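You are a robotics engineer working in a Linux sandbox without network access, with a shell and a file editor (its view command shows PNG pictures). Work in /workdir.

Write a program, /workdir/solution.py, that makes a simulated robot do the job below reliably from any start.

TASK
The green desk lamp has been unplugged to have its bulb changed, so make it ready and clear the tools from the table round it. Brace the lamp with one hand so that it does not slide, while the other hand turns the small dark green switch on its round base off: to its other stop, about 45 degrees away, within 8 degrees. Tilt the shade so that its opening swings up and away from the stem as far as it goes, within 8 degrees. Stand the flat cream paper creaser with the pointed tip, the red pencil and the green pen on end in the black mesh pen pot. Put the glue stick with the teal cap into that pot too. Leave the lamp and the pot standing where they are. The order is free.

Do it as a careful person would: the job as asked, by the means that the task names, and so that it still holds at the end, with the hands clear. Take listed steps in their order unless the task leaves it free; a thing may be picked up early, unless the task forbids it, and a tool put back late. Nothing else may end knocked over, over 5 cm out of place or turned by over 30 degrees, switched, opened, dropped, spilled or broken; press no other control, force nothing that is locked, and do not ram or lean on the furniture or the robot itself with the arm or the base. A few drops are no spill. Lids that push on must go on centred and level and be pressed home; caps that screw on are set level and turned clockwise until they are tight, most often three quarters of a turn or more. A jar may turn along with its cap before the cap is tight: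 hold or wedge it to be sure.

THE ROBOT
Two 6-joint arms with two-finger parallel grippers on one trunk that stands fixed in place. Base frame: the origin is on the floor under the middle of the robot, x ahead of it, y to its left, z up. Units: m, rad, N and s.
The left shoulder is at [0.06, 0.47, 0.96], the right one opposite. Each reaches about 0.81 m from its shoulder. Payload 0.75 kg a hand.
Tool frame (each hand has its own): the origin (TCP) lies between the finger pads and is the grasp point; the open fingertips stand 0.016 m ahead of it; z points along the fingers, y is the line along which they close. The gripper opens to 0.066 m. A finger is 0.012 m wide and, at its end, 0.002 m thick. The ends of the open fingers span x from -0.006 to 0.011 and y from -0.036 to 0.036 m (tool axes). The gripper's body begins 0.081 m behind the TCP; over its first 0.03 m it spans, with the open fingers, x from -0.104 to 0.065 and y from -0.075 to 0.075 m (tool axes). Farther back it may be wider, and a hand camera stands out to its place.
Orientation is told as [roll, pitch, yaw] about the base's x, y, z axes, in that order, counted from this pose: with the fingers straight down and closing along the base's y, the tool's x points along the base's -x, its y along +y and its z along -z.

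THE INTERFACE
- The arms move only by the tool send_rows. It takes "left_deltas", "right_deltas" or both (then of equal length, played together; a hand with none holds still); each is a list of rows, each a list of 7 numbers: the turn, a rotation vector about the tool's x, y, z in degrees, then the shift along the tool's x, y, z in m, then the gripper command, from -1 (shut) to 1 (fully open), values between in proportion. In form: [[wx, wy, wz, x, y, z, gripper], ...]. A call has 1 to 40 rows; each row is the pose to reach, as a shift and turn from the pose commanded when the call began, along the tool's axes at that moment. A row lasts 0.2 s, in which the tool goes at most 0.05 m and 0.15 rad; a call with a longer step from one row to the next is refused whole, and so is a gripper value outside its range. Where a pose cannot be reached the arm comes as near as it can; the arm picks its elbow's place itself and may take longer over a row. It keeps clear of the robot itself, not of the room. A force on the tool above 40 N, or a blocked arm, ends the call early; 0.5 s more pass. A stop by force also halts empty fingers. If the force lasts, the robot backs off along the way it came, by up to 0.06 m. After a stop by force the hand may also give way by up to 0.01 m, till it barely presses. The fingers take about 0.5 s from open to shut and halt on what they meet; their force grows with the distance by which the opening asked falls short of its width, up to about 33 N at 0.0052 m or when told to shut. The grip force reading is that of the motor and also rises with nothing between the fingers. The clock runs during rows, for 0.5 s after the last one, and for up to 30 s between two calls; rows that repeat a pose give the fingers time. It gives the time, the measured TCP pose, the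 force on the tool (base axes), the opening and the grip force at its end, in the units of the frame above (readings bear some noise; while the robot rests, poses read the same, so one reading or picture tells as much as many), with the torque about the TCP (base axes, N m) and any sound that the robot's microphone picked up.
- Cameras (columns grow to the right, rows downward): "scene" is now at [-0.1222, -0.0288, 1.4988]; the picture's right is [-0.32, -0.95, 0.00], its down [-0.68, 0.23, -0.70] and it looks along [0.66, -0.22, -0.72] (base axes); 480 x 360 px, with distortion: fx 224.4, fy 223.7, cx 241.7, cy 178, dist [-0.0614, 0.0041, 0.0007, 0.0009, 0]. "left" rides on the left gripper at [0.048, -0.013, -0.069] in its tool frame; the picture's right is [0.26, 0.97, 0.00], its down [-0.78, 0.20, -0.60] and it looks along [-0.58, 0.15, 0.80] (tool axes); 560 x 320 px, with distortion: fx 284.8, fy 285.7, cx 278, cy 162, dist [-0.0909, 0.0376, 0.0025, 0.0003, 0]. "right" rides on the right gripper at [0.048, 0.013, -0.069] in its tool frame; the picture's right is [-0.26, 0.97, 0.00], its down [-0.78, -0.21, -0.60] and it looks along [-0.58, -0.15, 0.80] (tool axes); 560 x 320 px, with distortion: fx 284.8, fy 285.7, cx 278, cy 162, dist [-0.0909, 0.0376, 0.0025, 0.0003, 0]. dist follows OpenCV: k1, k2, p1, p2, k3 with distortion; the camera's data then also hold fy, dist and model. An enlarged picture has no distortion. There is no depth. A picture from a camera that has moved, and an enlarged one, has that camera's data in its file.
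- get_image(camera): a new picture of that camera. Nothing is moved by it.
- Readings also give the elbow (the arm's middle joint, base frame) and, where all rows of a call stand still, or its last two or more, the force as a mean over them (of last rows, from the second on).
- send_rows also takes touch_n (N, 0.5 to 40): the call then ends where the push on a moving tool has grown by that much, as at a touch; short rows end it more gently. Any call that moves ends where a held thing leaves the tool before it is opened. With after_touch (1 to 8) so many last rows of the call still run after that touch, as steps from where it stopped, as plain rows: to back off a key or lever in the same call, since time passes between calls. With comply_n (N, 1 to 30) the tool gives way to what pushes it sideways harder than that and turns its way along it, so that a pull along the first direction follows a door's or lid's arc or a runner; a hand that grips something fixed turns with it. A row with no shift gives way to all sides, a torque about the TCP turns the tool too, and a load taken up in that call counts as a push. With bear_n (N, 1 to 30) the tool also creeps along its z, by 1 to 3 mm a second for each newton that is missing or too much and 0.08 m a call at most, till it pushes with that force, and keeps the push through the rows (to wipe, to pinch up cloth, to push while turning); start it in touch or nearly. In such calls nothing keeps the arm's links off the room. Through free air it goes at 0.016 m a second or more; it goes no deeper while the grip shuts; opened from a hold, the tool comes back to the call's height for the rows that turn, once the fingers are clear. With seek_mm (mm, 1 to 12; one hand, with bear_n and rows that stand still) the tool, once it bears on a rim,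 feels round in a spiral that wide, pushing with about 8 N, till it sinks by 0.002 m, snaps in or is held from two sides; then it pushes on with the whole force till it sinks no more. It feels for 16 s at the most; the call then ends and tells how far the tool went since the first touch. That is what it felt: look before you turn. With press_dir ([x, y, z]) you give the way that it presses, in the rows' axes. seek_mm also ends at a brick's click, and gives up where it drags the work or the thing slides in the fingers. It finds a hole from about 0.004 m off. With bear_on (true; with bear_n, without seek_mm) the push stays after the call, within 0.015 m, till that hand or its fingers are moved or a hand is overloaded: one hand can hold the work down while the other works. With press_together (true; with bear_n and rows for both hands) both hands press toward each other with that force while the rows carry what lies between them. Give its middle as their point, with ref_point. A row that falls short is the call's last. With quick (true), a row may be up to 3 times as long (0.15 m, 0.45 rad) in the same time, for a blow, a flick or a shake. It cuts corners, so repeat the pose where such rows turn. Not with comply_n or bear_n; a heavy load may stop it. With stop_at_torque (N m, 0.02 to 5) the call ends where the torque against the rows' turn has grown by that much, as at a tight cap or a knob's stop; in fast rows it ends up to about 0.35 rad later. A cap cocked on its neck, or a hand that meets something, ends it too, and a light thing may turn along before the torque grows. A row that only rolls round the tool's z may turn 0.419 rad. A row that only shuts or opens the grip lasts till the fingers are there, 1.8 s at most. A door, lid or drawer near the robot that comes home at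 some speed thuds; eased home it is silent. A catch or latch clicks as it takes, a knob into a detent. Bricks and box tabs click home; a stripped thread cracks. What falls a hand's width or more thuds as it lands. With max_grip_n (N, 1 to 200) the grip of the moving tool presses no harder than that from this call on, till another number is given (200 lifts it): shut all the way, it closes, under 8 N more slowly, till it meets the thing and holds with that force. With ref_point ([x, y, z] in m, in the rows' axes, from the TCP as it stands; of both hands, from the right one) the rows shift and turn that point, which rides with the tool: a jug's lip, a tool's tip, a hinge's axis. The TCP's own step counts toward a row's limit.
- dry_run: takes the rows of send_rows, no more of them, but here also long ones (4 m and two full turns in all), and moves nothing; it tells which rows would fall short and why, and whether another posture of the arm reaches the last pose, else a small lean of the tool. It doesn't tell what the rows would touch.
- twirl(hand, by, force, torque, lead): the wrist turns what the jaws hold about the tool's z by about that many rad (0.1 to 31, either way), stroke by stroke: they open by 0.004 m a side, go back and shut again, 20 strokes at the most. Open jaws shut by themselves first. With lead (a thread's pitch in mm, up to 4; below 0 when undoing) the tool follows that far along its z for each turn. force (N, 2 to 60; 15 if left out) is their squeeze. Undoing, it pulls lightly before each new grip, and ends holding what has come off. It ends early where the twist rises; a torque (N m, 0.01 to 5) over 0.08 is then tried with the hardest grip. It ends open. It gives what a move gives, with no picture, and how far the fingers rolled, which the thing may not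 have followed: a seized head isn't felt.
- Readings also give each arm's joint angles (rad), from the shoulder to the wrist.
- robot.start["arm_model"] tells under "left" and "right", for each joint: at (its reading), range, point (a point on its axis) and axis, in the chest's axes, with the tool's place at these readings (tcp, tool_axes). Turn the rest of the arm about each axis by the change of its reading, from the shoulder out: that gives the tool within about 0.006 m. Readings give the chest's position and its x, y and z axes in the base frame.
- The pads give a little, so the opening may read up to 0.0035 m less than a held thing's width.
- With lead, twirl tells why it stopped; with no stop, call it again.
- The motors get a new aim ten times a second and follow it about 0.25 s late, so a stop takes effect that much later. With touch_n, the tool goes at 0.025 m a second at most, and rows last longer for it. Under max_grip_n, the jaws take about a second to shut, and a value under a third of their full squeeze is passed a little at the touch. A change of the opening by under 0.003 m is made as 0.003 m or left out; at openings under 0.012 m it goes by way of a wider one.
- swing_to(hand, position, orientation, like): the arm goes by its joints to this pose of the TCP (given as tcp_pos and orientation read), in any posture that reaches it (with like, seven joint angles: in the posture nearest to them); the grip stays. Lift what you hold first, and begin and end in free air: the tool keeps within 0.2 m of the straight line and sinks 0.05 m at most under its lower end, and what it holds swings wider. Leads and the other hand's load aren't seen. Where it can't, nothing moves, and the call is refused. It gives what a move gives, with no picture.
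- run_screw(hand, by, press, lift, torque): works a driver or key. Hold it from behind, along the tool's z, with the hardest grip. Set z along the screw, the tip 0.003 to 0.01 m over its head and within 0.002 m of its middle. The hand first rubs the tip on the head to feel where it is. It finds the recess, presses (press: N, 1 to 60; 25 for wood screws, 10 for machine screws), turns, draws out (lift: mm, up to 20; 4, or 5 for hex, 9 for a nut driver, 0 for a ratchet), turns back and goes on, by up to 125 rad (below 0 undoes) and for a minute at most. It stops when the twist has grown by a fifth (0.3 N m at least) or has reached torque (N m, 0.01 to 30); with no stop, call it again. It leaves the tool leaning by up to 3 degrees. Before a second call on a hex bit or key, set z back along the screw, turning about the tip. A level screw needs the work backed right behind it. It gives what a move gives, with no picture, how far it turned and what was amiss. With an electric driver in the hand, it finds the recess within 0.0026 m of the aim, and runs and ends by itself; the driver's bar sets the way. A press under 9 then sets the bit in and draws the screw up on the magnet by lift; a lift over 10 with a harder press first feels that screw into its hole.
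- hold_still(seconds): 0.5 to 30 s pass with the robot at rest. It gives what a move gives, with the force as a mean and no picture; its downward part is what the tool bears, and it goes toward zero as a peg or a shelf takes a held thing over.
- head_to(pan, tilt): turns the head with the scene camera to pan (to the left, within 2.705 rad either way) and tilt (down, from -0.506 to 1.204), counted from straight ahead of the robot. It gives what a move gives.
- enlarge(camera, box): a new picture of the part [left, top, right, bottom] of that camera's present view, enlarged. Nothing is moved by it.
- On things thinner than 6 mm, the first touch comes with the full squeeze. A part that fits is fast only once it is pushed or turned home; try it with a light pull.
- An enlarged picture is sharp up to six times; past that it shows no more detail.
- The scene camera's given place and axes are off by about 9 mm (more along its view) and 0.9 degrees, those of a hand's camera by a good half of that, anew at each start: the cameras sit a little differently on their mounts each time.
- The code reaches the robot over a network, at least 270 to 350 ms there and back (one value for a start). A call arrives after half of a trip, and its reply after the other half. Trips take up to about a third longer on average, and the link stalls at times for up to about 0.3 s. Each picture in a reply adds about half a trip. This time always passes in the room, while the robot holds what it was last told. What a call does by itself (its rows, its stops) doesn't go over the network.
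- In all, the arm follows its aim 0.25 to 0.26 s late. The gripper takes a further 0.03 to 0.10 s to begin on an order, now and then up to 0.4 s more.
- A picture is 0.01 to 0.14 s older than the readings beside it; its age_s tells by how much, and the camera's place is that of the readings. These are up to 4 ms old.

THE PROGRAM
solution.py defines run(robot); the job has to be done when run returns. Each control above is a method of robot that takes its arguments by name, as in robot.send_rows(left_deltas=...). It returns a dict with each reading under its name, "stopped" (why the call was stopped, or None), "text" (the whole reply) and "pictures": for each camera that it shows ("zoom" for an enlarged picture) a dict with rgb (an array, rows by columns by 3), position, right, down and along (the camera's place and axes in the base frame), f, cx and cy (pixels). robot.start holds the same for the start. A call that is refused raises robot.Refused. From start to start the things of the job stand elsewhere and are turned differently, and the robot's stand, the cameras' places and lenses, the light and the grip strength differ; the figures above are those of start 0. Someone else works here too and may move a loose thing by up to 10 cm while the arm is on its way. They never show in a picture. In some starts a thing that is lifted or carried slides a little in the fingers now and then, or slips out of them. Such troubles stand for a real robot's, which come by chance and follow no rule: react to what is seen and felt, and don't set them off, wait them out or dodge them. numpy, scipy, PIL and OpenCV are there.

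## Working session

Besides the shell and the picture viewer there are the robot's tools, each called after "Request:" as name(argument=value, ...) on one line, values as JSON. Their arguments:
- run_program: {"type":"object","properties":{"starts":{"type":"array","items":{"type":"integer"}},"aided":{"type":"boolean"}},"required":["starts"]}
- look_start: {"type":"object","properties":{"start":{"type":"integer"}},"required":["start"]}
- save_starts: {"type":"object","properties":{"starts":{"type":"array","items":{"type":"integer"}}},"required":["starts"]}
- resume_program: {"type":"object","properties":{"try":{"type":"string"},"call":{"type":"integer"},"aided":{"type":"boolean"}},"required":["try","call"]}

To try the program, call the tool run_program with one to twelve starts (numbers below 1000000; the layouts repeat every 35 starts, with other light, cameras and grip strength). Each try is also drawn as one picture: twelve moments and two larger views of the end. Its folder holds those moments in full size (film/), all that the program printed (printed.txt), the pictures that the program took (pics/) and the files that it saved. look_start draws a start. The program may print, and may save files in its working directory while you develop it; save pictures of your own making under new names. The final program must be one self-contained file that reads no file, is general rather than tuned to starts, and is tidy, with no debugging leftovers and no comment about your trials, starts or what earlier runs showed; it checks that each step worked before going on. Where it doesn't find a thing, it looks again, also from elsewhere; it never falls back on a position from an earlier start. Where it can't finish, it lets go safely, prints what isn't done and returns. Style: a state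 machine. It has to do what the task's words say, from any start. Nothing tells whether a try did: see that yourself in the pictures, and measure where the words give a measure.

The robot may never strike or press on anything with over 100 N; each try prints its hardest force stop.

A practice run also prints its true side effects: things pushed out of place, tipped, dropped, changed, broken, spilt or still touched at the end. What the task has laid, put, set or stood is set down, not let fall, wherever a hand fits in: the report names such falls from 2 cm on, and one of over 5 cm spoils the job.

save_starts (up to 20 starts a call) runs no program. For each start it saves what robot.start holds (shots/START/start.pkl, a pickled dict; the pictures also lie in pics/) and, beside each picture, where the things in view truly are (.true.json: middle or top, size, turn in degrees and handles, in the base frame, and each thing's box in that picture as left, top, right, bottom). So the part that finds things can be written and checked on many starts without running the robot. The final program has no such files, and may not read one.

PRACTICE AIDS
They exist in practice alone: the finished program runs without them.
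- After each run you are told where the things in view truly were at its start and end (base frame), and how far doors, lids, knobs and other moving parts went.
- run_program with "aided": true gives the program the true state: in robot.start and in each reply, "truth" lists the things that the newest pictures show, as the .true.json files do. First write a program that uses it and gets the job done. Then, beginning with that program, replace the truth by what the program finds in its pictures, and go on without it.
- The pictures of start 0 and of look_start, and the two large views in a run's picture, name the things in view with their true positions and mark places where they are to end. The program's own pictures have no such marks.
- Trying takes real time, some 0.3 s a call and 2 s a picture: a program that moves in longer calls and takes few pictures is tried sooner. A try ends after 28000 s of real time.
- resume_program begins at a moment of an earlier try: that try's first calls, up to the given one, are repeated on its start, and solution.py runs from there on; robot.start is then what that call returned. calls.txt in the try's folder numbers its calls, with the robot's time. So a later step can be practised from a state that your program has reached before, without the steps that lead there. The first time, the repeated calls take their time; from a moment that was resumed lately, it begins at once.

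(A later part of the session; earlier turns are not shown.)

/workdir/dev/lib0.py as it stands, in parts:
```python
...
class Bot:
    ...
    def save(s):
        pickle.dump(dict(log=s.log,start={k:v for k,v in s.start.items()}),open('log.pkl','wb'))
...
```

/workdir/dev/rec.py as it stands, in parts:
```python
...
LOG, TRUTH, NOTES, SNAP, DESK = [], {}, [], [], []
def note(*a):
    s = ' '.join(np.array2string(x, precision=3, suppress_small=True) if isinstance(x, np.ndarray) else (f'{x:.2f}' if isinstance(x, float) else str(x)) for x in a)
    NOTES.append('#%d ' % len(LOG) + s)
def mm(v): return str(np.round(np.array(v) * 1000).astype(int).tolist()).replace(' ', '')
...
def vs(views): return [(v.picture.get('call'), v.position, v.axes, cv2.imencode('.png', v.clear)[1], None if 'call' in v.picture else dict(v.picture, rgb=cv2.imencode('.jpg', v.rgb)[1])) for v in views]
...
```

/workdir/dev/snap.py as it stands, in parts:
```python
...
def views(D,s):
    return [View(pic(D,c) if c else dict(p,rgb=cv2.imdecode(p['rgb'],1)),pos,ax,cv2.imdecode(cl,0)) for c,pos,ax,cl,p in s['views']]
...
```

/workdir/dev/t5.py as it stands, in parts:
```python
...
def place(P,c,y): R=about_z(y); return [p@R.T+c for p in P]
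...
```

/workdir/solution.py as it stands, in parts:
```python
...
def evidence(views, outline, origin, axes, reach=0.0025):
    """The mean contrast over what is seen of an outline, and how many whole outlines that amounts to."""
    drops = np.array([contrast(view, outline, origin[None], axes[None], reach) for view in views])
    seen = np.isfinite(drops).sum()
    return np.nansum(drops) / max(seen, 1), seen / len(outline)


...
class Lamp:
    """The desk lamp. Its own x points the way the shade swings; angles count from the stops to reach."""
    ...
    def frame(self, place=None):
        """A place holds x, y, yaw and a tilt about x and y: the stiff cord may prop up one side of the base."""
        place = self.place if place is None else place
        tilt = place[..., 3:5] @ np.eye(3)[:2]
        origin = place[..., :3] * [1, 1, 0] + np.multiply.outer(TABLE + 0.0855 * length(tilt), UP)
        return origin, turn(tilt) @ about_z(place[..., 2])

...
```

```bash
cd /workdir; python3 -c "
from PIL import Image
fs=['105_zoom','112_zoom','111_right','136_zoom','156_zoom','155_right']
ims=[Image.open(f'runs/046_start407/pics/{f}.png').convert('RGB') for f in fs]
W,H=520,360
o=Image.new('RGB',(W*3,H*2))
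for k,i in enumerate(ims):
    i=i.copy(); i.thumbnail((W,H)); o.paste(i,((k%3)*W,(k//3)*H))
o.save('/tmp/m407.png')
"; cat src/20_views.py | sed -n 1,140p
```

```text
# ---------------------------------------------------------------- pictures

PIXEL = 0.001


class View:
    """A picture with its camera's lens and calibrated pose."""

    def __init__(self, picture, position, axes, clear=None):
        self.picture, self.position, self.axes = picture, position, axes
        self.rgb = picture["rgb"]
        self.size = np.array(self.rgb.shape[1::-1])
        self.focal = np.array([picture["f"], picture.get("fy", picture["f"])])
        self.centre = np.array([picture["cx"], picture["cy"]])
        self.dist = np.array(picture.get("dist", np.zeros(5)), float)
        self.clear = np.ones(self.rgb.shape[:2], np.uint8) if clear is None else clear

    @cached_property
    def colours(self):
        return colour_maps(self.rgb, self.clear > 0)

    @cached_property
    def edges(self):
        """For each pixel, the way across the edges there as a vector at twice its angle; NaN where it is unseen."""
        down, right = np.gradient(np.log(blur(self.rgb, 0.8) + 10), axis=(0, 1))
        terms = right ** 2 - down ** 2, 2 * right * down, right ** 2 + down ** 2
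        cosine, sine, total = (blur(term.mean(-1), 1.3) for term in terms)
        vectors = np.dstack([cosine, sine]) / (total[..., None] + 0.0004)
        return np.where(self.clear[..., None] > 0, vectors, np.float32("nan"))

    def project(self, points):
        local = (points - self.position) @ self.axes
        depth = np.maximum(local[..., 2], 1e-4)
        x, y = np.clip(local[..., 0] / depth, -1.6, 1.6), np.clip(local[..., 1] / depth, -1.6, 1.6)
        k1, k2, p1, p2, k3 = self.dist
        r2 = x * x + y * y
        gain = 1 + r2 * (k1 + r2 * (k2 + r2 * k3))
        bent = [x * gain + 2 * p1 * x * y + p2 * (r2 + 2 * x * x), y * gain + p1 * (r2 + 2 * y * y) + 2 * p2 * x * y]
        return np.stack(bent, -1) * self.focal + self.centre

    def colour_at(self, points, colour):
        """How well the picture fits a colour (or one for each column) at a 2-D array of points."""
        pixels = self.project(points).astype(np.float32)
        pixels[(pixels[..., 1] < 0) | (pixels[..., 1] > self.size[1] - 1)] = -1e5
        pixels[..., 1] += colour * self.size[1]
        return cv2.remap(self.colours.reshape(-1, self.size[0]), pixels, None, cv2.INTER_LINEAR, borderValue=np.nan)

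    def edges_along(self, loops):
        """How well the picture's edges follow rows of points that form closed curves, from -1 to 1 at each point."""
        pixels = self.project(loops)
        x, y = np.moveaxis(unit(np.roll(pixels, 1, 1) - np.roll(pixels, -1, 1) + 1e-9), -1, 0)
        edges = cv2.remap(self.edges, pixels.astype(np.float32), None, cv2.INTER_LINEAR, borderValue=(np.nan, np.nan))
        return edges[..., 0] * (y * y - x * x) - 2 * edges[..., 1] * x * y

    def outline(self, points):
        """The outline of a convex solid in the picture."""
        ahead = points[(points - self.position) @ self.axes[:, 2] > 0.004]
        return cv2.convexHull(np.round(self.project(ahead)).astype(np.int32)) if len(ahead) > 2 else None

    def hide(self, solids):
        """Mark what lies behind these convex solids as unseen."""
        for outline in map(self.outline, solids):
            if outline is not None:
                cv2.fillConvexPoly(self.clear, outline, 0)
        return self

    def unmasked(self):
        return View(self.picture, self.position, self.axes)

    def local_rays(self, pixels):
        lens = np.array([[self.focal[0], 0, self.centre[0]], [0, self.focal[1], self.centre[1]], [0, 0, 1]])
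        flat = cv2.undistortPoints(np.array(pixels, float).reshape(-1, 1, 2), lens, self.dist).reshape(-1, 2)
        return np.c_[flat, np.ones(len(flat))]

    def on_level(self, pixels, z):
        return meet_level(self.position, self.local_rays(pixels) @ self.axes.T, z)

    def resample(self, points, image=None):
        """The picture's colours at a 2-D array of points, and which of them are seen."""
        pixels = np.concatenate([self.project(points[k:k + 20]).astype(np.float32) for k in range(0, len(points), 20)])
        image = self.rgb if image is None else image
        return (cv2.remap(image, pixels, None, cv2.INTER_LINEAR, borderMode=cv2.BORDER_REPLICATE),
                cv2.remap(self.clear, pixels, None, cv2.INTER_NEAREST) > 0)


def meet_level(origin, rays, z):
    return origin + rays * ((z - origin[2]) / rays[..., 2:])


def camera_axes(picture):
    return turn(turn_vector(np.array([picture["right"], picture["down"], picture["along"]]).T))


def level_grid(low, high, z):
    """Points of a level patch: rows run along x, columns along y."""
    x, y = np.meshgrid(*[np.arange(start, end - 1e-6, PIXEL) for start, end in zip(low, high)], indexing="ij")
    return np.stack([x, y, np.full_like(x, z)], -1).astype(np.float32)


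def blur(image, sigma):
    return cv2.GaussianBlur(image.astype(np.float32), (0, 0), sigma)


def shrink(mask, size):
    return cv2.erode(mask.astype(np.uint8), np.ones((size, size), np.uint8)) > 0


def wooden(image, warmth=1.14):
    r, g, b = np.moveaxis(blur(image, 1.2), -1, 0)
    return (r > 1.06 * g) & (r > warmth * b) & (r > 18) & (r < 2.8 * g)


def ramp(value, low, high):
    return np.clip((value - low) / (high - low), 0, 1)


LAMP_GREEN, DARK_GREEN, RED, PEN_GREEN, TEAL, WHITE, BLACK, GREY = range(8)


def colour_maps(image, seen):
    """How well each pixel fits each of the colours above, from 0 to 1; NaN where it is unseen."""
    r, g, b = np.moveaxis(np.log(blur(image, 0.8) + 4), -1, 0)
    green, blue = g - r, b - g
    wood = (green < -0.25) & (green > -0.8) & (blue < -0.45) & seen
    level = np.median(r[wood]) if wood.mean() > 0.03 else 4.75
    lit = ramp(g - level, -1.9, -1.4)
    pale = ramp(np.abs(green), 0.3, 0.15) * ramp(np.abs(blue), 0.45, 0.25)
    maps = np.array([
        ramp(green, -0.22, -0.02) * ramp(blue, -0.3, -0.55) * lit,
        ramp(green, 0.15, 0.45) * ramp(blue, -0.3, -0.55),
        ramp(blue - green, 0.1, 0.6) * ramp(green, -0.2, -0.4),
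        ramp(green, -0.05, 0.25) * ramp(blue, -1.0, -0.75) * ramp(blue, 0.0, -0.15) * lit,
        ramp(green, 0.2, 0.5) * ramp(blue, -0.45, -0.28) * lit,
        ramp(b - level, -0.55, 0.75) * pale,
        ramp(r - level, 0.15, -0.85),
        ramp(b - r, -0.7, 0.0) * ramp(g - level, 0.7, 0.3)], np.float32)
    return np.where(seen, maps, np.float32("nan"))
```

View /tmp/m407.png

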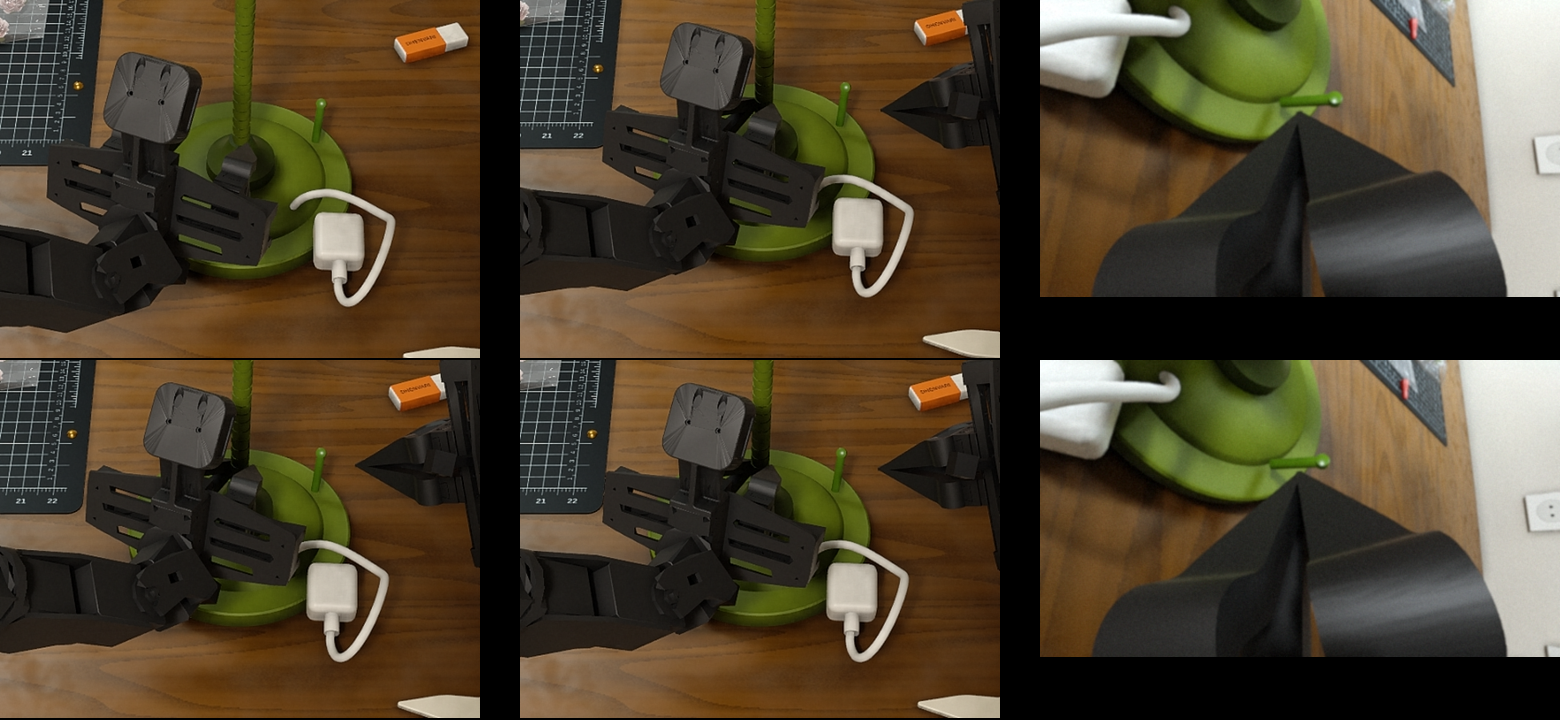

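```bash
cd /workdir; sed -n 140,351p src/20_views.py; cat dev/rec.py; cat dev/rp.py
```

```text
def grain(image, seen):
    """The wood's grain with even contrast, and where there is wood."""
    mask = shrink(wooden(image) & seen, 5)
    grey = np.log(image.astype(np.float32) @ np.float32([0.5, 0.4, 0.1]) + 5) * mask
    band = mask * (blur(grey, 1) / (blur(mask, 1) + 1e-4) - blur(grey, 4) / (blur(mask, 4) + 1e-4))
    return band / np.sqrt(blur(band * band, 10) + 1e-5), mask


class TableMap(View):
    """Enlarged scene pictures, stitched into what that camera would see looking straight down."""

    LOW, HIGH = np.array([0.15, -0.55]), np.array([0.85, 0.60])

    def __init__(self, views):
        self.points = level_grid(self.LOW, self.HIGH, TABLE)
        position, self.scene_axes = views[0].position, views[0].axes
        total, weight = 0, 0
        for view in views:
            image, seen = view.resample(self.points)
            share = cv2.distanceTransform(seen.astype(np.uint8), cv2.DIST_L2, 3).clip(0, 200)
            total, weight = total + image * share[..., None], weight + share
        row, column = (position[:2] - self.LOW) / PIXEL
        picture = {"rgb": (total / np.maximum(weight, 1e-3)[..., None]).astype(np.uint8),
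                   "f": (position[2] - TABLE) / PIXEL, "cx": column, "cy": row}
        super().__init__(picture, position, np.array([[0, 1, 0], [1, 0, 0], [0, 0, -1.0]]),
                         (weight > 0).astype(np.uint8))
        self.grain, self.wood = grain(self.rgb, weight > 0)

    def cell(self, point):
        index = np.round((np.asarray(point)[..., :2] - self.LOW) / PIXEL).astype(int)
        return np.clip(index, 0, np.array(self.clear.shape) - 1)

    def scene_rays(self, points):
        return (points - self.position) @ self.scene_axes

    def match(self, view, scene_pose, reach, tolerance):
        """Pixels of a hand picture whose grain is found in the map, with the scene camera's rays to it."""
        (top, left), (bottom, right) = self.cell(view.position - 0.4), self.cell(view.position + 0.4)
        points = self.points[top:bottom, left:right]

        def corrected(map_points):
            return meet_level(scene_pose[0], self.scene_rays(map_points) @ scene_pose[1].T, TABLE)

        image, seen = view.resample(corrected(points))
        distance = length(points - view.position)
        band, mask = grain(image, seen & (distance < min(0.48, 3.0 * (view.position[2] - TABLE))))
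        padded = np.pad(self.grain, reach)[top:, left:]
        half = 24 if mask.sum() > 20000 else 15
        step = int(np.clip(np.sqrt(mask.sum() / 150), 7, 24))
        found = []
        for i in range(half, band.shape[0] - half, step):
            for j in range(half, band.shape[1] - half, step):
                patch = np.s_[i - half:i + half + 1, j - half:j + half + 1]
                if mask[patch].mean() < 0.6:
                    continue
                window = padded[i - half:i + half + 1 + 2 * reach, j - half:j + half + 1 + 2 * reach]
                fit = cv2.matchTemplate(window, band[patch], cv2.TM_CCOEFF_NORMED)
                _, best, _, (col, row) = cv2.minMaxLoc(fit)
                if best > 0.33 and 0 < col < 2 * reach and 0 < row < 2 * reach:
                    shift = [row - reach + peak(*fit[row - 1:row + 2, col]),
                             col - reach + peak(*fit[row, col - 1:col + 2]), 0]
                    found.append((points[i, j], points[i, j] + PIXEL * np.array(shift)))
        if len(found) < 12:
            return None
        expected, actual = np.array(found).transpose(1, 0, 2)
        _, agree = cv2.findHomography(expected[:, :2] / PIXEL, actual[:, :2] / PIXEL, cv2.RANSAC, tolerance / PIXEL)
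        if agree is None or agree.sum() < max(12, 0.2 * len(found)):
            return None
        agree = agree.ravel() > 0
        return view.local_rays(view.project(corrected(expected[agree]))), self.scene_rays(actual[agree])


def peak(before, best, after):
    return 0.5 * (before - after) / (before - 2 * best + after - 1e-9)


# ---------------------------------------------------------------- calibration

# Outline of the two open fingertips as the right hand's camera sees them (tool axes).
FINGER_OUTLINES = np.array([
    [(15.3, -49.1, -20), (8.2, -32.1, 16), (-1.7, -32.2, 16), (-7.2, -30.6, -20)],
    [(-17.4, 37.2, -20), (-1.4, 32.7, 16), (8.5, 32.9, 16), (14.6, 51.6, -20)]]) / 1000


class Calibration:
    """Running estimate of what the readings get wrong.

    It holds the pose error of the scene camera and, for each arm, the joints' zero errors, their
    sag under load and the pose error of the hand camera. Each hand picture that is matched with
    the table map refines it; the joints' play at that moment is estimated along with it.
    """

    SCENE_SPREAD = [0.012] * 3 + [0.01] * 3
    ARM_SPREAD = [0.015, 0.015, 0.02, 0.04, 0.03, 0.08] + [0.002, 0.003, 0.006, 0.006] + [0.005] * 3 + [0.006] * 3
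    PLAY = np.array([0.002, 0.0015, 0.002, 0.002, 0.003, 0.0025])

    def __init__(self):
        self.state = np.zeros(6 + 2 * len(self.ARM_SPREAD))
        self.information = np.diag(np.array(self.SCENE_SPREAD + 2 * self.ARM_SPREAD) ** -2.0)
        self.play = {side: np.zeros(6) for side in SIDES.values()}
        self.matches = {side: 0 for side in SIDES.values()}
        self.mount = {}

    def part(self, side):
        start = 6 + (side < 0) * len(self.ARM_SPREAD)
        return slice(start, start + len(self.ARM_SPREAD))

    def scene_pose(self, position, axes, state=None):
        error = (self.state if state is None else state)[:6]
        return position + axes @ error[:3], axes @ turn(error[3:])

    def scene_view(self, picture):
        return View(picture, *self.scene_pose(np.array(picture["position"]), camera_axes(picture)))

    def joint_errors(self, side, q, state=None, play=None):
        error = (self.state if state is None else state)[self.part(side)]
        return error[:6] + np.r_[0, error[6:10] * joint_loads(side, q), 0] + (self.play[side] if play is None else play)

    def camera_in_tool(self, side, state=None):
        error = (self.state if state is None else state)[self.part(side)]
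        position, axes = self.mount[side]
        return position + error[10:13], turn(error[13:]) @ axes

    def hand_pose(self, side, q, state=None, play=None):
        tcp, axes, _, _ = forward(side, q + self.joint_errors(side, q, state, play))
        position, lens_axes = self.camera_in_tool(side, state)
        return tcp + axes @ position, axes @ lens_axes

    def update(self, side, misfit):
        """Gauss-Newton steps on misfit(state, play), weighed against what is known so far."""
        count = len(self.state)
        prior = np.zeros((count + 6, count + 6))
        prior[:count, :count], prior[count:, count:] = self.information, np.diag(self.PLAY ** -2)
        start = np.r_[self.state, np.zeros(6)]
        active = np.r_[:6, self.part(side), count:count + 6]
        z = start.copy()
        for _ in range(3):
            residual = misfit(z[:count], z[count:])
            slope = np.zeros((len(residual), len(z)))
            for k in active:
                nudged = z + 1e-6 * (np.arange(len(z)) == k)
                slope[:, k] = (misfit(nudged[:count], nudged[count:]) - residual) / 1e-6
            total = prior + slope.T @ slope
            z = z - np.linalg.solve(total, prior @ (z - start) + slope.T @ residual)
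        information = np.linalg.inv(np.linalg.inv(total)[:count, :count])
        return z[:count], z[count:], information, (z - start) @ prior @ (z - start)

    def register(self, side, q, picture, clear, table, scene_picture):
        """Match a hand picture with the map and learn from it. Tells whether that worked."""
        state, play = self.state, self.play[side]
        scene = np.array(scene_picture["position"]), camera_axes(scene_picture)
        stages = [(14, 0.0015, [0]), (5, 0.001, [0])]
        if self.matches[side] < 2:
            stages.insert(0, (55, 0.002, [0] if self.matches[side] else np.arange(-0.12, 0.13, 0.04)))
        for reach, tolerance, rolls in stages:
            views = [View(picture, *self.hand_pose(side, q + roll * np.eye(6)[5], state, play), clear)
                     for roll in rolls]
            found = [table.match(view, self.scene_pose(*scene, state), reach, tolerance) for view in views]
            if not any(found):
                return False
            hand_rays, scene_rays = max(filter(None, found), key=lambda pairs: len(pairs[0]))
            noise = np.array([0.0004, 0.0007]) * np.sqrt(max(1, len(hand_rays) / 12))

            def misfit(state, play):
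                position, axes = self.hand_pose(side, q, state, play)
                origin, scene_axes = self.scene_pose(*scene, state)
                by_hand = meet_level(position, hand_rays @ axes.T, TABLE)
                gap = by_hand - meet_level(origin, scene_rays @ scene_axes.T, TABLE)
                return (gap[:, :2] / noise).ravel()

            state, play, information, surprise = self.update(side, misfit)
        if surprise > 120:
            return False
        self.state, self.play[side], self.information = state, play, information
        self.matches[side] += 1
        return True

    def fit_fingertips(self, side, picture):
        """Find where the hand camera sits from the outline of the open fingers."""
        red = blur(np.log(picture["rgb"][..., 0] + 10.0), 0.8)
        view = View(picture, *self.mount[side])
        corners = FINGER_OUTLINES * [1, -side, 1]
        points = np.concatenate([np.linspace(finger[k], finger[k + 1], n)[1:-1]
                                 for finger in corners for k, n in enumerate((22, 10, 22))])
        along = np.concatenate([np.tile(finger[k + 1] - finger[k], (n - 2, 1))
                                for finger in corners for k, n in enumerate((22, 10, 22))])
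        outward = -side * unit(view.project(points + 0.01 * along) - view.project(points)) @ [[0, -1], [1, 0]]

        def sharpness(shifts, width):
            pixels = view.project(points - shifts[:, None])
            return np.tanh(2 * (sample(red, pixels + width * outward) - sample(red, pixels - width * outward))).mean(1)

        shift = np.zeros(3)
        for span, step, width in ((0.016, 0.001, 3.0), (0.0015, 0.00025, 1.2)):
            shifts = shift + np.array(combinations(*[np.arange(-span, span + step / 2, step)] * 3)).T
            edge = np.concatenate([sharpness(some, width) for some in np.array_split(shifts, 20)])
            shift = shifts[edge.argmax()]
        if edge.max() < 0.35:
            return
        seen = view.project(corners.reshape(-1, 3) - shift)

        def misfit(state, _):
            placed = View(picture, *self.camera_in_tool(side, state))
            return ((placed.project(corners.reshape(-1, 3)) - seen) / 2.5).ravel()

        self.state, _, self.information, _ = self.update(side, misfit)


def sample(image, pixels):
    return map_coordinates(image, [pixels[..., 1], pixels[..., 0]], order=1, mode="nearest")


# ---- development recorder
import pickle, time, resource
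LOG, TRUTH, NOTES, SNAP, DESK = [], {}, [], [], []
def note(*a):
    s = ' '.join(np.array2string(x, precision=3, suppress_small=True) if isinstance(x, np.ndarray) else (f'{x:.2f}' if isinstance(x, float) else str(x)) for x in a)
    NOTES.append('#%d ' % len(LOG) + s)
def mm(v): return str(np.round(np.array(v) * 1000).astype(int).tolist()).replace(' ', '')
def tru(name):
    t = TRUTH.get(name.replace('paper creaser', 'bone folder').replace('switch', 'lamp switch').replace('shade', 'lamp shade'), {})
    return t['now'] if 'now' in t else f"T{mm(t['centre'])} y{t['yaw']:.0f} t{t['tilt']}" if t else ''
def wrapm(cls, name, after):
    f = getattr(cls, name)
    def g(self, *a, **k):
        r = f(self, *a, **k); after(self, r, *a, **k); return r
    g.__name__ = name; setattr(cls, name, g)
_call = Rig.call
def _logged(self, control, **kw):
    r = _call(self, control, **kw)
    for t in r.get('truth', []): TRUTH[t['name']] = t
    keep = dict(r)
    if 'pictures' in keep: keep['pictures'] = {c: dict(p, rgb=cv2.imencode('.png', p['rgb'])[1]) for c, p in keep['pictures'].items()}
    LOG.append(dict(control=control, kw=kw, reply=keep, state={k: v for k, v in self.state.items() if k not in ('pictures', 'text', 'truth')},
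                    cal=(self.calibration.state.copy(), {k: v.copy() for k, v in self.calibration.play.items()})))
    for p in r.get('pictures', {}).values(): p['call'] = len(LOG)
    if r.get('stopped'): note('STOPPED', r['stopped'])
    return r
Rig.call = _logged
_reg = Calibration.register
def _register(self, side, q, *a):
    b = forward(side, q + self.joint_errors(side, q))[0]; ok = _reg(self, side, q, *a)
    note('  look', side, ok, mm(forward(side, q + self.joint_errors(side, q))[0] - b)); return ok
Calibration.register = _register
wrapm(Arm, 'follow', lambda s, r, w, *a, **k: note('   ', s.name[0], mm(s.pose()[0]), 'miss', mm(s.pose()[0] - forward(s.side, np.array(w)[-1])[0]), 'F%.0f' % length(s.rig.state[s.name + '_ft_force']), 'n%d' % len(w)))
wrapm(Arm, 'set_opening', lambda s, r, o: note('   ', s.name[0], 'open', round(o, 3), s.opening()))
def vs(views): return [(v.picture.get('call'), v.position, v.axes, cv2.imencode('.png', v.clear)[1], None if 'call' in v.picture else dict(v.picture, rgb=cv2.imencode('.jpg', v.rgb)[1])) for v in views]
def seen(kind):
    def f(s, r, views, *a):
        if kind == 'grip': views, a = [views, a[0]], a[1:]
        if hasattr(r, 'centre'):
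            note(' ', kind, s.name, 'c%.2f s%.2f' % (r.clarity, r.seen), mm(r.centre), r.axes[:, 0].round(2), mm(r.values * [1, 1, 1, .0573, .0573, 1, 1, 1]) if kind == 'grip' else mm(r.values * [1, 1, .0573]) if kind == 'near' else '', tru(s.name))
            SNAP.append(dict(call=len(LOG), kind=kind, name=s.name, views=vs(views), found=vars(r), args=[getattr(x, 'centre', x) for x in a]))
    return f
for n, k in (('sight_on_table', 'table'), ('sight_nearby', 'near'), ('sight_in_grip', 'grip'), ('sight_in_pot', 'inpot')): wrapm(Tool, n, seen(k))
def _pot(s, r, views, *a):
    note('  pot', r, mm(s.centre), np.array(evidence(views, s.OUTLINE, s.centre, np.eye(3))), tru('pen pot'))
    SNAP.append(dict(call=len(LOG), kind='pot', name='pot', views=vs(views), found=dict(centre=s.centre, axes=np.eye(3))))
wrapm(Pot, 'find', _pot)
def _meas(s, r, part, views):
    note('  measure', part, r, float(np.degrees(s.angles[part])), tru(part))
    SNAP.append(dict(call=len(LOG), kind='part', name=part, views=vs(views), found=dict(zip(('centre', 'axes'), s.part_frame(part))), place=s.place))
wrapm(Lamp, 'measure', _meas)
wrapm(Lamp, 'track', lambda s, r, v: note('  lamp', r, mm(s.place[:2]), float(np.degrees(s.place[2]) + 90), np.degrees(s.place[3:]).round(1), tru('green desk lamp')))
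wrapm(Lamp, 'offset', lambda s, r, *a: note('  offset', mm(r)))
def att(a, q):
    z = forward(a.side, q)[1][:, 2]; return f"{a.name[0]} az{np.degrees(bearing(z)):.0f} t{np.degrees(np.arccos(np.clip(-z[2], -1, 1))):.0f}"
wrapm(Desk, 'plan_grasp', lambda s, r, t: note('  grasp', att(r.arm, r.q[2]), r.merit, 'relay' * bool(r.takers), mm(r.grip[0])))
wrapm(Desk, 'cramped', lambda s, r, g: note('  cramped', r, mm(s.space(g.arm, g.opening, alone=True).gaps(g.q)[:, 2])))
wrapm(Desk, 'plan_lift', lambda s, r, *a: note('  lift', mm(r[0])))
wrapm(Desk, 'plan_braced_push', lambda s, r, p: note('  push', att(r.push.arm, r.push.q[2]), r.push.merit, r.push.offsets, 'brace', att(r.brace.arm, r.brace.q[2]), r.brace.merit, mm(r.brace.tcps[-1])))
wrapm(Desk, 'gentlest_insert', lambda s, r, arm, *a, **k: k and r and note('  insert', att(arm, r[0].q[3]), r[0].merit, mm(r[0].feet - s.pot.centre), r[0].upward))
wrapm(Job, 'lower', lambda s, r, tcp: note('  foot', mm(r), 'dev', mm(r - (s.plan.feet + tcp - s.plan.tcps[3] - s.pot.centre)), 'gap', mm(s.desk.mouth_gap(s.tool, s.plan.feet[None], s.plan.upward[None], (s.plan.axes @ s.grasp.grip[1][:, 1])[None]))))
def _state(name):
    f = getattr(Job, name)
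    def g(self):
        note('==', name, self.task, 't%.0f' % self.rig.state['clock'], 'cpu%.0f' % time.process_time(), 'mb%d' % (resource.getrusage(0).ru_maxrss >> 10))
        DESK.append(dict(call=len(LOG), state=name, task=self.task, lamp=(self.lamp.place.copy(), dict(self.lamp.angles)), pot=self.pot.centre.copy(),
                         tools=[(t.place, t.centre.copy(), t.axes.copy()) for t in self.desk.tools], joints=[a.joints() for a in self.arms], openings=[a.opening() for a in self.arms],
                         grasp=self.grasp and (self.grasp.arm.name, self.grasp.grip), footholds=self.desk.footholds, clutter=self.desk.clutter and np.argwhere(self.desk.clutter.taken).astype(np.uint8),
                         table=self.desk.table and (self.desk.table.position, cv2.imencode('.png', self.desk.table.wood.astype(np.uint8))[1])))
        open('notes.txt', 'w').write('\n'.join(NOTES) + '\n')
        try: return f(self)
        except Trouble as e: note('!!', e); raise
    g.__name__ = name; setattr(Job, name, g)
for n in 'calibrate review choose search brace push check_part reach inspect take aim enter insert release check_pot put_down recover give_up report'.split(): _state(n)
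def run(robot):
    job = Job(robot)
    try: job.run()
    finally:
        open('notes.txt', 'w').write('\n'.join(NOTES) + '\n')
        pickle.dump(dict(log=LOG, snap=SNAP, desk=DESK, start=robot.start, cal=job.rig.calibration.__dict__, truth=TRUTH, overview=job.rig.overview,
                         clutter=job.desk.clutter and np.argwhere(job.desk.clutter.taken)), open('log.pkl', 'wb'))
from snap import *
def desk_at(r,call,state=None):
    D,cal=load(r); s=[s for s in D['desk'] if s['call']==call and (state is None or s['state']==state)][-1]
    rig=Rig(SimpleNamespace(start=D['start'])); cal.state,cal.play=D['log'][call-1]['cal']; rig.calibration=cal; rig.state=D['log'][call-1]['state']; rig.overview=D['overview']
    d=Desk(rig); d.lamp.place=np.r_[s['lamp'][0],0,0][:5]; d.lamp.angles=s['lamp'][1]; d.pot.centre=s['pot']; d.footholds=s['footholds']
    for t,v in zip(d.tools,s['tools']): t.put(*v)
    rig.table=d.table=TableMap([cal.scene_view(D['overview'])]); d.table.wood=cv2.imdecode(s['table'][1],0)>0
    C=Clutter.__new__(Clutter); C.low=np.r_[TableMap.LOW,TABLE+.005]; C.taken=np.zeros((140,230,34),bool); C.taken[tuple(s.get('clutter',D['clutter']).T)]=True; C.distances=distance_transform_edt(~C.taken)*.005; d.clutter=C
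    return D,d,s
```

```bash
cd /workdir; cat src/50_arm.py; grep -l "lamp has been moved" runs/*/printed.txt | tr '\n' ' '
```

```text
# ---------------------------------------------------------------- moving

class Servo:
    """Learns how far from its command each joint comes to rest: its sag, less the friction in its way."""

    # For each joint, in mrad: the offset, the sag per N m of load, the friction, and the friction per N m.
    EXPECTED = [(0, 0, 2.5, 0), (-3.4, 2.9, 10.8, 1.2), (0, 0, 8.5, 0), (0, 20, 4, 0), (0, 5, 6, 0), (0, 0, 6, 0)]
    SPREAD = [(2, 0, 1, 0), (3, 0.5, 2, 0.3), (2, 0.7, 2, 0), (5, 15, 2, 0), (2, 6, 2, 0), (4, 0, 2, 0)]
    DRIFT = [(3, 0, 1, 0), (4, 0, 2, 0), (4, 0, 1.5, 0), (9, 0, 1.5, 0), (4, 0, 1.5, 0), (8, 0, 1.5, 0)]

    def __init__(self, side):
        self.side, self.terms = side, np.array(self.EXPECTED) / 1000
        self.doubt = self.variances(self.SPREAD)

    @staticmethod
    def variances(spreads):
        return np.eye(4) * (np.array(spreads)[:, None] / 1000) ** 2

    def factors(self, q, direction):
        load = np.r_[0, joint_loads(self.side, q), 0]
        return np.c_[np.ones(6), load, -direction, -direction * np.abs(load)]

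    def offset(self, q, direction):
        return (self.factors(q, direction) * self.terms).sum(1)

    def learn(self, q, direction, offset, distance):
        """A Kalman step for the joints that have just moved."""
        self.doubt += self.variances(self.DRIFT) * (0.02 + distance)
        factors = self.factors(q, direction) * np.abs(direction)[:, None]
        link = np.einsum("jab,jb->ja", self.doubt, factors)
        gain = link / ((link * factors).sum(1, keepdims=True) + 0.0012 ** 2)
        self.terms += gain * np.clip(offset - self.offset(q, direction), -0.015, 0.015)[:, None]
        self.doubt -= gain[:, :, None] * link[:, None]


class Arm:
    """One arm, moved in calibrated joint angles with its sag and friction allowed for."""

    def __init__(self, rig, name):
        self.rig, self.name, self.side = rig, name, SIDES[name]
        self.servo = Servo(self.side)
        self.command, self.grip = self.read_joints(), 1.0
        self.way_out, self.stops, self.anchored = [], [], False

    def read_joints(self):
        return np.delete(np.array(self.rig.state[self.name + "_joint angles"], float), 2)

    def joints(self):
        q = self.read_joints()
        return q + self.rig.calibration.joint_errors(self.side, q)

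    def pose(self):
        return forward(self.side, self.joints())[:2]

    def opening(self):
        return self.rig.state[self.name + "_opening"]

    def force(self):
        return self.rig.state[self.name + "_ft_force"]

    def balls(self):
        centres, radii = arm_balls(self.side, self.joints()[None], hand_balls(self.side, self.opening()))
        return centres[0], radii

    def distance(self):
        """The distance function of this arm as it stands, with a margin."""
        centres, radii = self.balls()
        return partial(balls_distance, centres, radii + 0.012)

    def follow(self, waypoints, speed=0.2, free=True):
        """Go through waypoints, easing in and out, and let the joints relax there.

        Free means that the arm touches nothing, so that the servo can learn from the move.
        """
        waypoints = np.array(waypoints)
        marks = np.r_[0, np.cumsum(travel(waypoints[1:], waypoints[:-1]) + 1e-9)]
        count = int(np.ceil(1.5 * marks[-1] / (0.2 * speed)))
        ease = np.linspace(0, 1, count + 2)[1:]
        path = np.stack([np.interp(marks[-1] * ease ** 2 * (3 - 2 * ease), marks, q) for q in waypoints.T], -1)
        commands, turning_point, direction = [], waypoints[0], np.zeros(6)
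        for q in path:
            moved = np.abs(q - turning_point) > 0.002
            direction = np.where(moved, np.sign(q - turning_point), direction)
            turning_point = np.where(moved, q, turning_point)
            commands.append(self.command_for(q, direction))
        self.send(commands + [commands[-1], commands[-1], self.command_for(path[-1], 0.25 * direction)])
        if free and travel(path[-1], HOME) > 0.1:
            self.servo.learn(path[-1], direction, self.read_joints() - commands[-1], marks[-1])

    def command_for(self, q, direction):
        return q - self.rig.calibration.joint_errors(self.side, q) - self.servo.offset(q, direction)

    def send(self, commands):
        """Play joint commands as rows of tool poses."""
        fine = []
        for a, b in zip([self.command] + commands[:-1], commands):
            (p, q), (r, s) = forward(self.side, [a, b])[:2]
            steps = max(length(q - p) / 0.045, length(turn_vector(r.T @ s)) / 0.135, 1e-3)
            fine.extend(np.linspace(a, b, 1 + int(np.ceil(steps)))[1:])
        for k in range(0, len(fine), 40):
            origin, origin_axes = forward(self.side, self.command)[:2]
            tcps, axes = forward(self.side, fine[k:k + 40])[:2]
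            rows = np.c_[np.degrees(turn_vector(origin_axes.T @ axes)), (tcps - origin) @ origin_axes,
                         np.full(len(tcps), self.grip)]
            reply = self.rig.call("send_rows", **{self.name + "_deltas": rows.tolist()})
            self.command = fine[k:k + 40][-1]
            if reply["stopped"] or "out of reach" in reply["text"]:
                self.command, self.anchored = self.command_for(self.joints(), np.zeros(6)), False
                reason = reply["stopped"] or "out of reach"
                if "held thing" not in reason:
                    self.stops.append(self.joints())
                raise Trouble(f"the {self.name} arm was stopped: {reason}")

    def anchor(self):
        """Command the home pose outright, so that the rows count from a known pose."""
        tcp, axes = forward(self.side, HOME)[:2]
        reply = self.rig.call("swing_to", hand=self.name, position=tcp.tolist(), like=np.insert(HOME, 2, 0).tolist(),
                              orientation=Rotation.from_matrix(axes @ FINGERS_DOWN).as_euler("xyz").tolist())
        self.anchored = not reply["stopped"]
        self.command = HOME if self.anchored else self.command_for(self.joints(), np.zeros(6))

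    def settle(self, goal, tolerance=0.0015):
        """Nudge the arm until the tool rests at this posture."""
        for _ in range(3):
            if length(self.pose()[0] - forward(self.side, goal)[0]) < tolerance:
                break
            self.follow([self.joints(), goal])

    def line(self, tcp, axes=None, speed=0.08, settle=False, free=True):
        """Move the tool straight to a pose."""
        start, start_axes = self.pose()
        axes = start_axes if axes is None else axes
        share = np.linspace(0, 1, 9)[:, None]
        q, room = solve_line(self.side, start + share * (tcp - start),
                             start_axes @ turn(share * turn_vector(start_axes.T @ axes)))
        if room < -0.06:
            raise Trouble(f"the {self.name} arm can't go that way")
        self.follow(q, speed, free)
        if settle:
            self.settle(q[-1])

    def press_along(self, postures, speed=0.03):
        """Go through postures against a resistance, adding to each aim what the arm lags by, within bounds."""
        aim, lag = self.joints(), 0
        for q in postures:
            self.follow([aim, q + lag], speed, free=False)
            aim = q + lag
            lag = (aim - self.joints()) * min(1, 0.022 / travel(aim, self.joints()))

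    def holds(self):
        return self.grip == -1 and self.opening() > EMPTY

    def back_off(self):
        """Take the noted way out from among the things."""
        while self.way_out:
            self.line(self.pose()[0] + self.way_out.pop(0), free=False)

    def set_opening(self, opening):
        self.grip = float(np.clip(2 * opening / MAX_OPENING - 1, -1, 1))
        self.send([self.command] * 4)


class Rig:
    """The robot with its latest readings, its cameras and their calibration."""

    def __init__(self, robot):
        self.robot, self.state = robot, robot.start
        self.calibration = Calibration()
        self.arms = {name: Arm(self, name) for name in SIDES}
        self.overview, self.table = None, None
        for name, side in SIDES.items():
            picture = robot.start["pictures"][name]
            axes = Rotation.from_euler("xyz", robot.start[name + "_orientation"]).as_matrix() @ FINGERS_DOWN
            self.calibration.mount[side] = (axes.T @ (picture["position"] - np.array(robot.start[name + "_tcp_pos"])),
                                            axes.T @ camera_axes(picture))

    def call(self, control, **arguments):
        try:
            reply = getattr(self.robot, control)(**arguments)
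        except self.robot.Refused as refusal:
            raise Trouble(f"{control} was refused: {refusal}") from refusal
        if "clock" in reply:
            self.state = reply
        return reply

    def picture(self, camera):
        return self.call("get_image", camera=camera)["pictures"][camera]

    def arm_solids(self, arms):
        corners = unit(np.array(combinations(*[[-1, 0, 1]] * 3)).T + 1e-9)
        return [centre + 1.05 * radius * corners for arm in arms for centre, radius in zip(*arm.balls())]

    def close_up(self, points, least=84):
        """An enlarged scene picture that holds these points."""
        view = self.calibration.scene_view(self.overview)
        pixels = view.project(np.reshape(points, (-1, 3)))
        width = min(max(least, *(np.ptp(pixels, axis=0) * [1, 4 / 3])), view.size[0])
        half = np.array([width / 2, width * 3 / 8])
        middle = np.clip((pixels.min(0) + pixels.max(0)) / 2, half, view.size - half)
        box = np.round(np.r_[middle - half, middle + half]).astype(int).tolist()
        picture = self.call("enlarge", camera="scene", box=box)["pictures"]["zoom"]
        return self.calibration.scene_view(picture).hide(self.arm_solids(self.arms.values()))

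    def tiles(self, xs, ys):
        """Enlarged pictures of the table between these lines."""
        return [self.close_up([(x, y, TABLE) for x in depth for y in (width[0] - 0.015, width[1] + 0.015)])
                for depth in zip(xs, xs[1:]) for width in zip(ys, ys[1:])]

    def map_table(self):
        self.call("head_to", pan=0.0, tilt=0.85)
        self.overview = self.picture("scene")
        self.table = TableMap(self.tiles([0.19, 0.44, 0.8], [-0.53, -0.26, 0.01, 0.28, 0.55]))

    def hand_look(self, arm):
        """A hand picture; where it shows enough of the table, it also refines the calibration."""
        picture, q = self.picture(arm.name), arm.read_joints()
        clear = View(picture, *self.calibration.camera_in_tool(arm.side)).hide(finger_solids(arm.opening())).clear
        self.calibration.register(arm.side, q, picture, clear, self.table, self.overview)
        others = [other for other in self.arms.values() if other is not arm]
        return View(picture, *self.calibration.hand_pose(arm.side, q), clear).hide(self.arm_solids(others))
runs/009_start3/printed.txt runs/015_start24/printed.txt runs/016_start23/printed.txt runs/017_start15/printed.txt runs/046_start407/printed.txt 
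```

```bash
cd /workdir; cat > /tmp/extra.py <<'EOF'
_track = Lamp.track
def _track2(self, views):
    before = self.place.copy(); b = evidence(views[:1], self.BASE, *self.frame())
    r = _track(self, views)
    note('  trackinfo', r, 'before c%.2f s%.2f' % b, 'after c%.2f s%.2f' % evidence(views[:1], self.BASE, *self.frame()), 'moved', mm(self.place[:2] - before[:2]))
    SNAP.append(dict(call=len(LOG), kind='track', name='lamp', views=vs(views), found=dict(zip(('centre', 'axes'), self.frame())), place=self.place, before=before, angles=dict(self.angles)))
    return r
Lamp.track = _track2
EOF
cp /tmp/extra.py dev/rec_track.py; cat src/*.py dev/rec.py dev/rec_track.py > solution.py; python3 -c "import ast;ast.parse(open('solution.py').read())"; cat dev/snap.py
```

```text
from off import *
def pic(D,call):
    p=list(D['log'][call-1]['reply']['pictures'].values())[0]; return dict(p,rgb=cv2.imdecode(p['rgb'],1))
def views(D,s):
    return [View(pic(D,c) if c else dict(p,rgb=cv2.imdecode(p['rgb'],1)),pos,ax,cv2.imdecode(cl,0)) for c,pos,ax,cl,p in s['views']]
def truth_at(D,call,name):
    name=name.replace('paper creaser','bone folder').replace('pot','pen pot')
    for e in D['log'][call-1:max(call-4,0):-1]:
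        for t in e['reply'].get('truth',[]):
            if t['name']==name: return t
TOOLS={t.name:t for t in the_tools()}
def outline_of(s): return Pot.OUTLINE if s['kind']=='pot' else Lamp.OUTLINES[s['name']] if s['kind']=='part' else TOOLS[s['name']].outline
def tile(v,outline,c,a,size=.13,out=320,more=None):
    im=(255*(v.rgb[...,::-1]/255.)**.6).astype(np.uint8); im[v.clear==0]=im[v.clear==0]*[1,.8,.8]+[0,0,0]
    im=draw(v,outline,c,a,im)
    if more: im=draw(v,outline,*more,im,col=(255,255,0))
    if v.size[0]==560: return cv2.resize(im,(out,out*320//560),interpolation=cv2.INTER_AREA)
    return crop(im,v,c,size,out)
def show(items,size=.13,cols=4,out=320):
    ims=[]
    for r,call,kind,*name in items:
        D,cal=load(r); s=[s for s in D['snap'] if s['call']==call and s['kind']==kind and (not name or s['name']==name[0])][0]
        V=views(D,s); V=[v for k,v in enumerate(V) if k==0 or s['views'][k][0]!=s['views'][k-1][0]]
        for v in V[:2]:
            im=tile(v,outline_of(s),s['found']['centre'],s['found']['axes'],size,out); cv2.putText(im,f"{r[9:]} #{call}",(3,14),0,.5,(0,255,255),1); ims.append(im)
    mont(ims,'/workdir/v/a.png',cols)
```

Request:
run_program(starts=[407], aided=true)

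```text
start 407: the program ran to its end; ended at 794 s after 285 calls; force stops 0; side effects: none; picture: runs/047_start407/film.png
truly, at the start (base frame, m): green desk lamp middle [0.489, -0.015, 0.941], turned 106.0 degrees; lamp switch middle [0.522, -0.077, 0.791], turned to 45.0 degrees (shut 0.0, open 45.0); lamp shade middle [0.521, 0.015, 1.063], turned to 1.4 degrees (shut -35.0, open 20.0); bone folder middle [0.325, -0.214, 0.752], turned 84.0 degrees; pen pot middle [0.448, 0.251, 0.799], turned 46.0 degrees; pencil middle [0.354, 0.358, 0.754], turned 93.0 degrees; pen middle [0.271, 0.171, 0.755], turned -89.0 degrees; glue stick middle [0.287, -0.074, 0.798], turned 110.0 degrees
truly, at the end (base frame, m): green desk lamp middle [0.484, -0.003, 0.941], turned 109.0 degrees; lamp switch middle [0.528, -0.067, 0.783], turned to -0.0 degrees (shut 0.0, open 45.0); lamp shade middle [0.545, 0.038, 1.096], turned to -34.7 degrees (shut -35.0, open 20.0); bone folder middle [0.439, 0.225, 0.835], turned -108.0 degrees; pen pot middle [0.448, 0.251, 0.799], turned 46.0 degrees; pencil middle [0.453, 0.234, 0.827], turned -49.0 degrees; pen middle [0.453, 0.248, 0.814], turned -48.0 degrees; glue stick middle [0.466, 0.26, 0.802], turned -135.0 degrees
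truly, parts that move: lamp switch turns from 0 (shut) to 45 (open) degrees: 45 at the start, 0 to 45 on the way, -0 at the end; lamp shade turns from -35 (shut) to 20 (open) degrees: 1.4 at the start, -35 to 2 on the way, -34.7 at the end; glue gun trigger slides from 0 (shut) to 12 (open) mm: -0 at the start, -0 to -0 on the way, -0 at the end; glue gun switch slides from 0 (shut) to 7 (open) mm: 0 at the start, 0 to 0 on the way, 0 at the end
Setback in push: the lamp has been moved.
Setback in enter: the pen did not pass the pot's mouth freely.
The job is done.
```

```bash
cd /workdir; cp dev/final_045.py solution.py; grep -E "==|trackinfo|lamp |offset|!!|push |measure" runs/047_start407/notes.txt | cut -c1-200 | sed -n 1,70p
```

```text
#0 == calibrate None t0 cpu1 mb86
#43   measure shade True 35.36 1.40
#43 == choose None t107 cpu46 mb365
#43 == reach glue stick t107 cpu46 mb365
#47 == take glue stick t145 cpu48 mb365
#54 == aim glue stick t160 cpu50 mb365
#57 == enter glue stick t171 cpu53 mb365
#62 == insert glue stick t180 cpu55 mb365
#65 == release glue stick t187 cpu57 mb365
#68 == check_pot glue stick t197 cpu57 mb365
#75   lamp True [485,-17] 107.57 [-0.3  0.8] T[489,-15,941] y106 t1
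#75   trackinfo True before c0.38 s1.00 after c0.49 s1.00 moved [3,-2]
#75   measure shade True 36.08 1.40
#76 == choose glue stick t210 cpu63 mb365
#76 == brace switch t210 cpu63 mb365
#76   push r az60 t60 2.18 [0. 0.] brace l az-24 t70 2.31 [485,-17,835]
#80   lamp True [485,-18] 106.82 [-0.4  0.4] T[489,-15,941] y106 t1
#80   trackinfo True before c0.42 s0.50 after c0.41 s0.49 moved [0,0]
#80   lamp True [483,-18] 108.17 [-0.5  0.2] T[489,-15,941] y106 t1
#80   trackinfo True before c0.41 s0.49 after c0.42 s0.50 moved [-1,-1]
#80   offset [-9,2,3]
#82 == push switch t235 cpu65 mb365
#86   lamp False [479,-18] 107.40 [-0.6  0.1] T[490,-16,941] y106 t1
#86   trackinfo False before c0.30 s0.56 after c0.26 s0.53 moved [-4,1]
#86 !! the lamp has been moved
#86 == recover switch t244 cpu66 mb365
#87 == review switch t247 cpu66 mb365
#94   lamp True [487,-18] 105.88 [-0.5  0.2] T[489,-15,941] y106 t1
#94   trackinfo True before c0.28 s1.00 after c0.49 s1.00 moved [8,0]
#94   measure shade True 36.92 1.50
#94 == choose switch t267 cpu69 mb365
#94 == brace switch t267 cpu69 mb365
#94   push r az60 t60 2.21 [0. 0.] brace l az-24 t70 2.31 [486,-17,835]
#98   lamp True [486,-18] 105.92 [-0.7  0.1] T[489,-15,941] y106 t1
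#98   trackinfo True before c0.41 s0.49 after c0.41 s0.49 moved [-1,-1]
#98   lamp True [483,-18] 105.86 [-0.9 -0.3] T[489,-15,941] y106 t1
#98   trackinfo True before c0.41 s0.49 after c0.36 s0.50 moved [-3,0]
#98   offset [-1,0,0]
#101 == push switch t292 cpu72 mb365
#105   lamp True [481,-19] 107.20 [-0.8 -0.4] T[490,-17,941] y106 t1
#105   trackinfo True before c0.33 s0.53 after c0.40 s0.53 moved [-2,-1]
#105   lamp True [486,-19] 105.98 [-0.5 -0.3] T[490,-17,941] y106 t1
#105   trackinfo True before c0.40 s0.53 after c0.45 s0.54 moved [5,0]
#105   offset [2,1,-2]
#113 == check_part switch t326 cpu74 mb365
#116   measure switch True 2.31 -0.00
#116 == review switch t334 cpu75 mb365
#122   lamp True [489,-16] 108.04 [-0.3  0. ] T[491,-15,941] y108 t1
#122   trackinfo True before c0.37 s1.00 after c0.50 s1.00 moved [3,2]
#122   measure shade True 37.48 1.90
#122 == choose switch t349 cpu78 mb365
#122 == brace shade t349 cpu78 mb365
#122   push l az-30 t105 1.47 [0.015 0.   ] brace r az60 t80 4.56 [470,-20,977]
#126   lamp True [487,-17] 107.69 [-0.3 -0.1] T[491,-15,941] y108 t1
#126   trackinfo True before c0.50 s1.00 after c0.51 s1.00 moved [-2,-1]
#126   lamp True [487,-17] 107.48 [-0.3  0.6] T[491,-15,941] y108 t1
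#126   trackinfo True before c0.51 s1.00 after c0.51 s1.00 moved [0,0]
#126   offset [-2,-2,6]
#128 == push shade t377 cpu84 mb365
#133   lamp True [486,-16] 108.37 [-0.4  0.6] T[490,-13,941] y108 t1
#133   trackinfo True before c0.47 s0.84 after c0.47 s0.85 moved [-1,1]
#133   offset [9,-9,7]
#141 == check_part shade t417 cpu85 mb365
#145   measure shade True 1.27 -34.70
#145 == review shade t429 cpu86 mb365
#151   lamp True [481,-5] 109.02 [-0.3  0.8] T[484,-3,941] y109 t1
#151   trackinfo True before c0.13 s1.00 after c0.51 s1.00 moved [-5,11]
#151   measure shade True 0.73 -34.70
#151 == choose shade t445 cpu89 mb365
#151 == reach pen t445 cpu89 mb365
```

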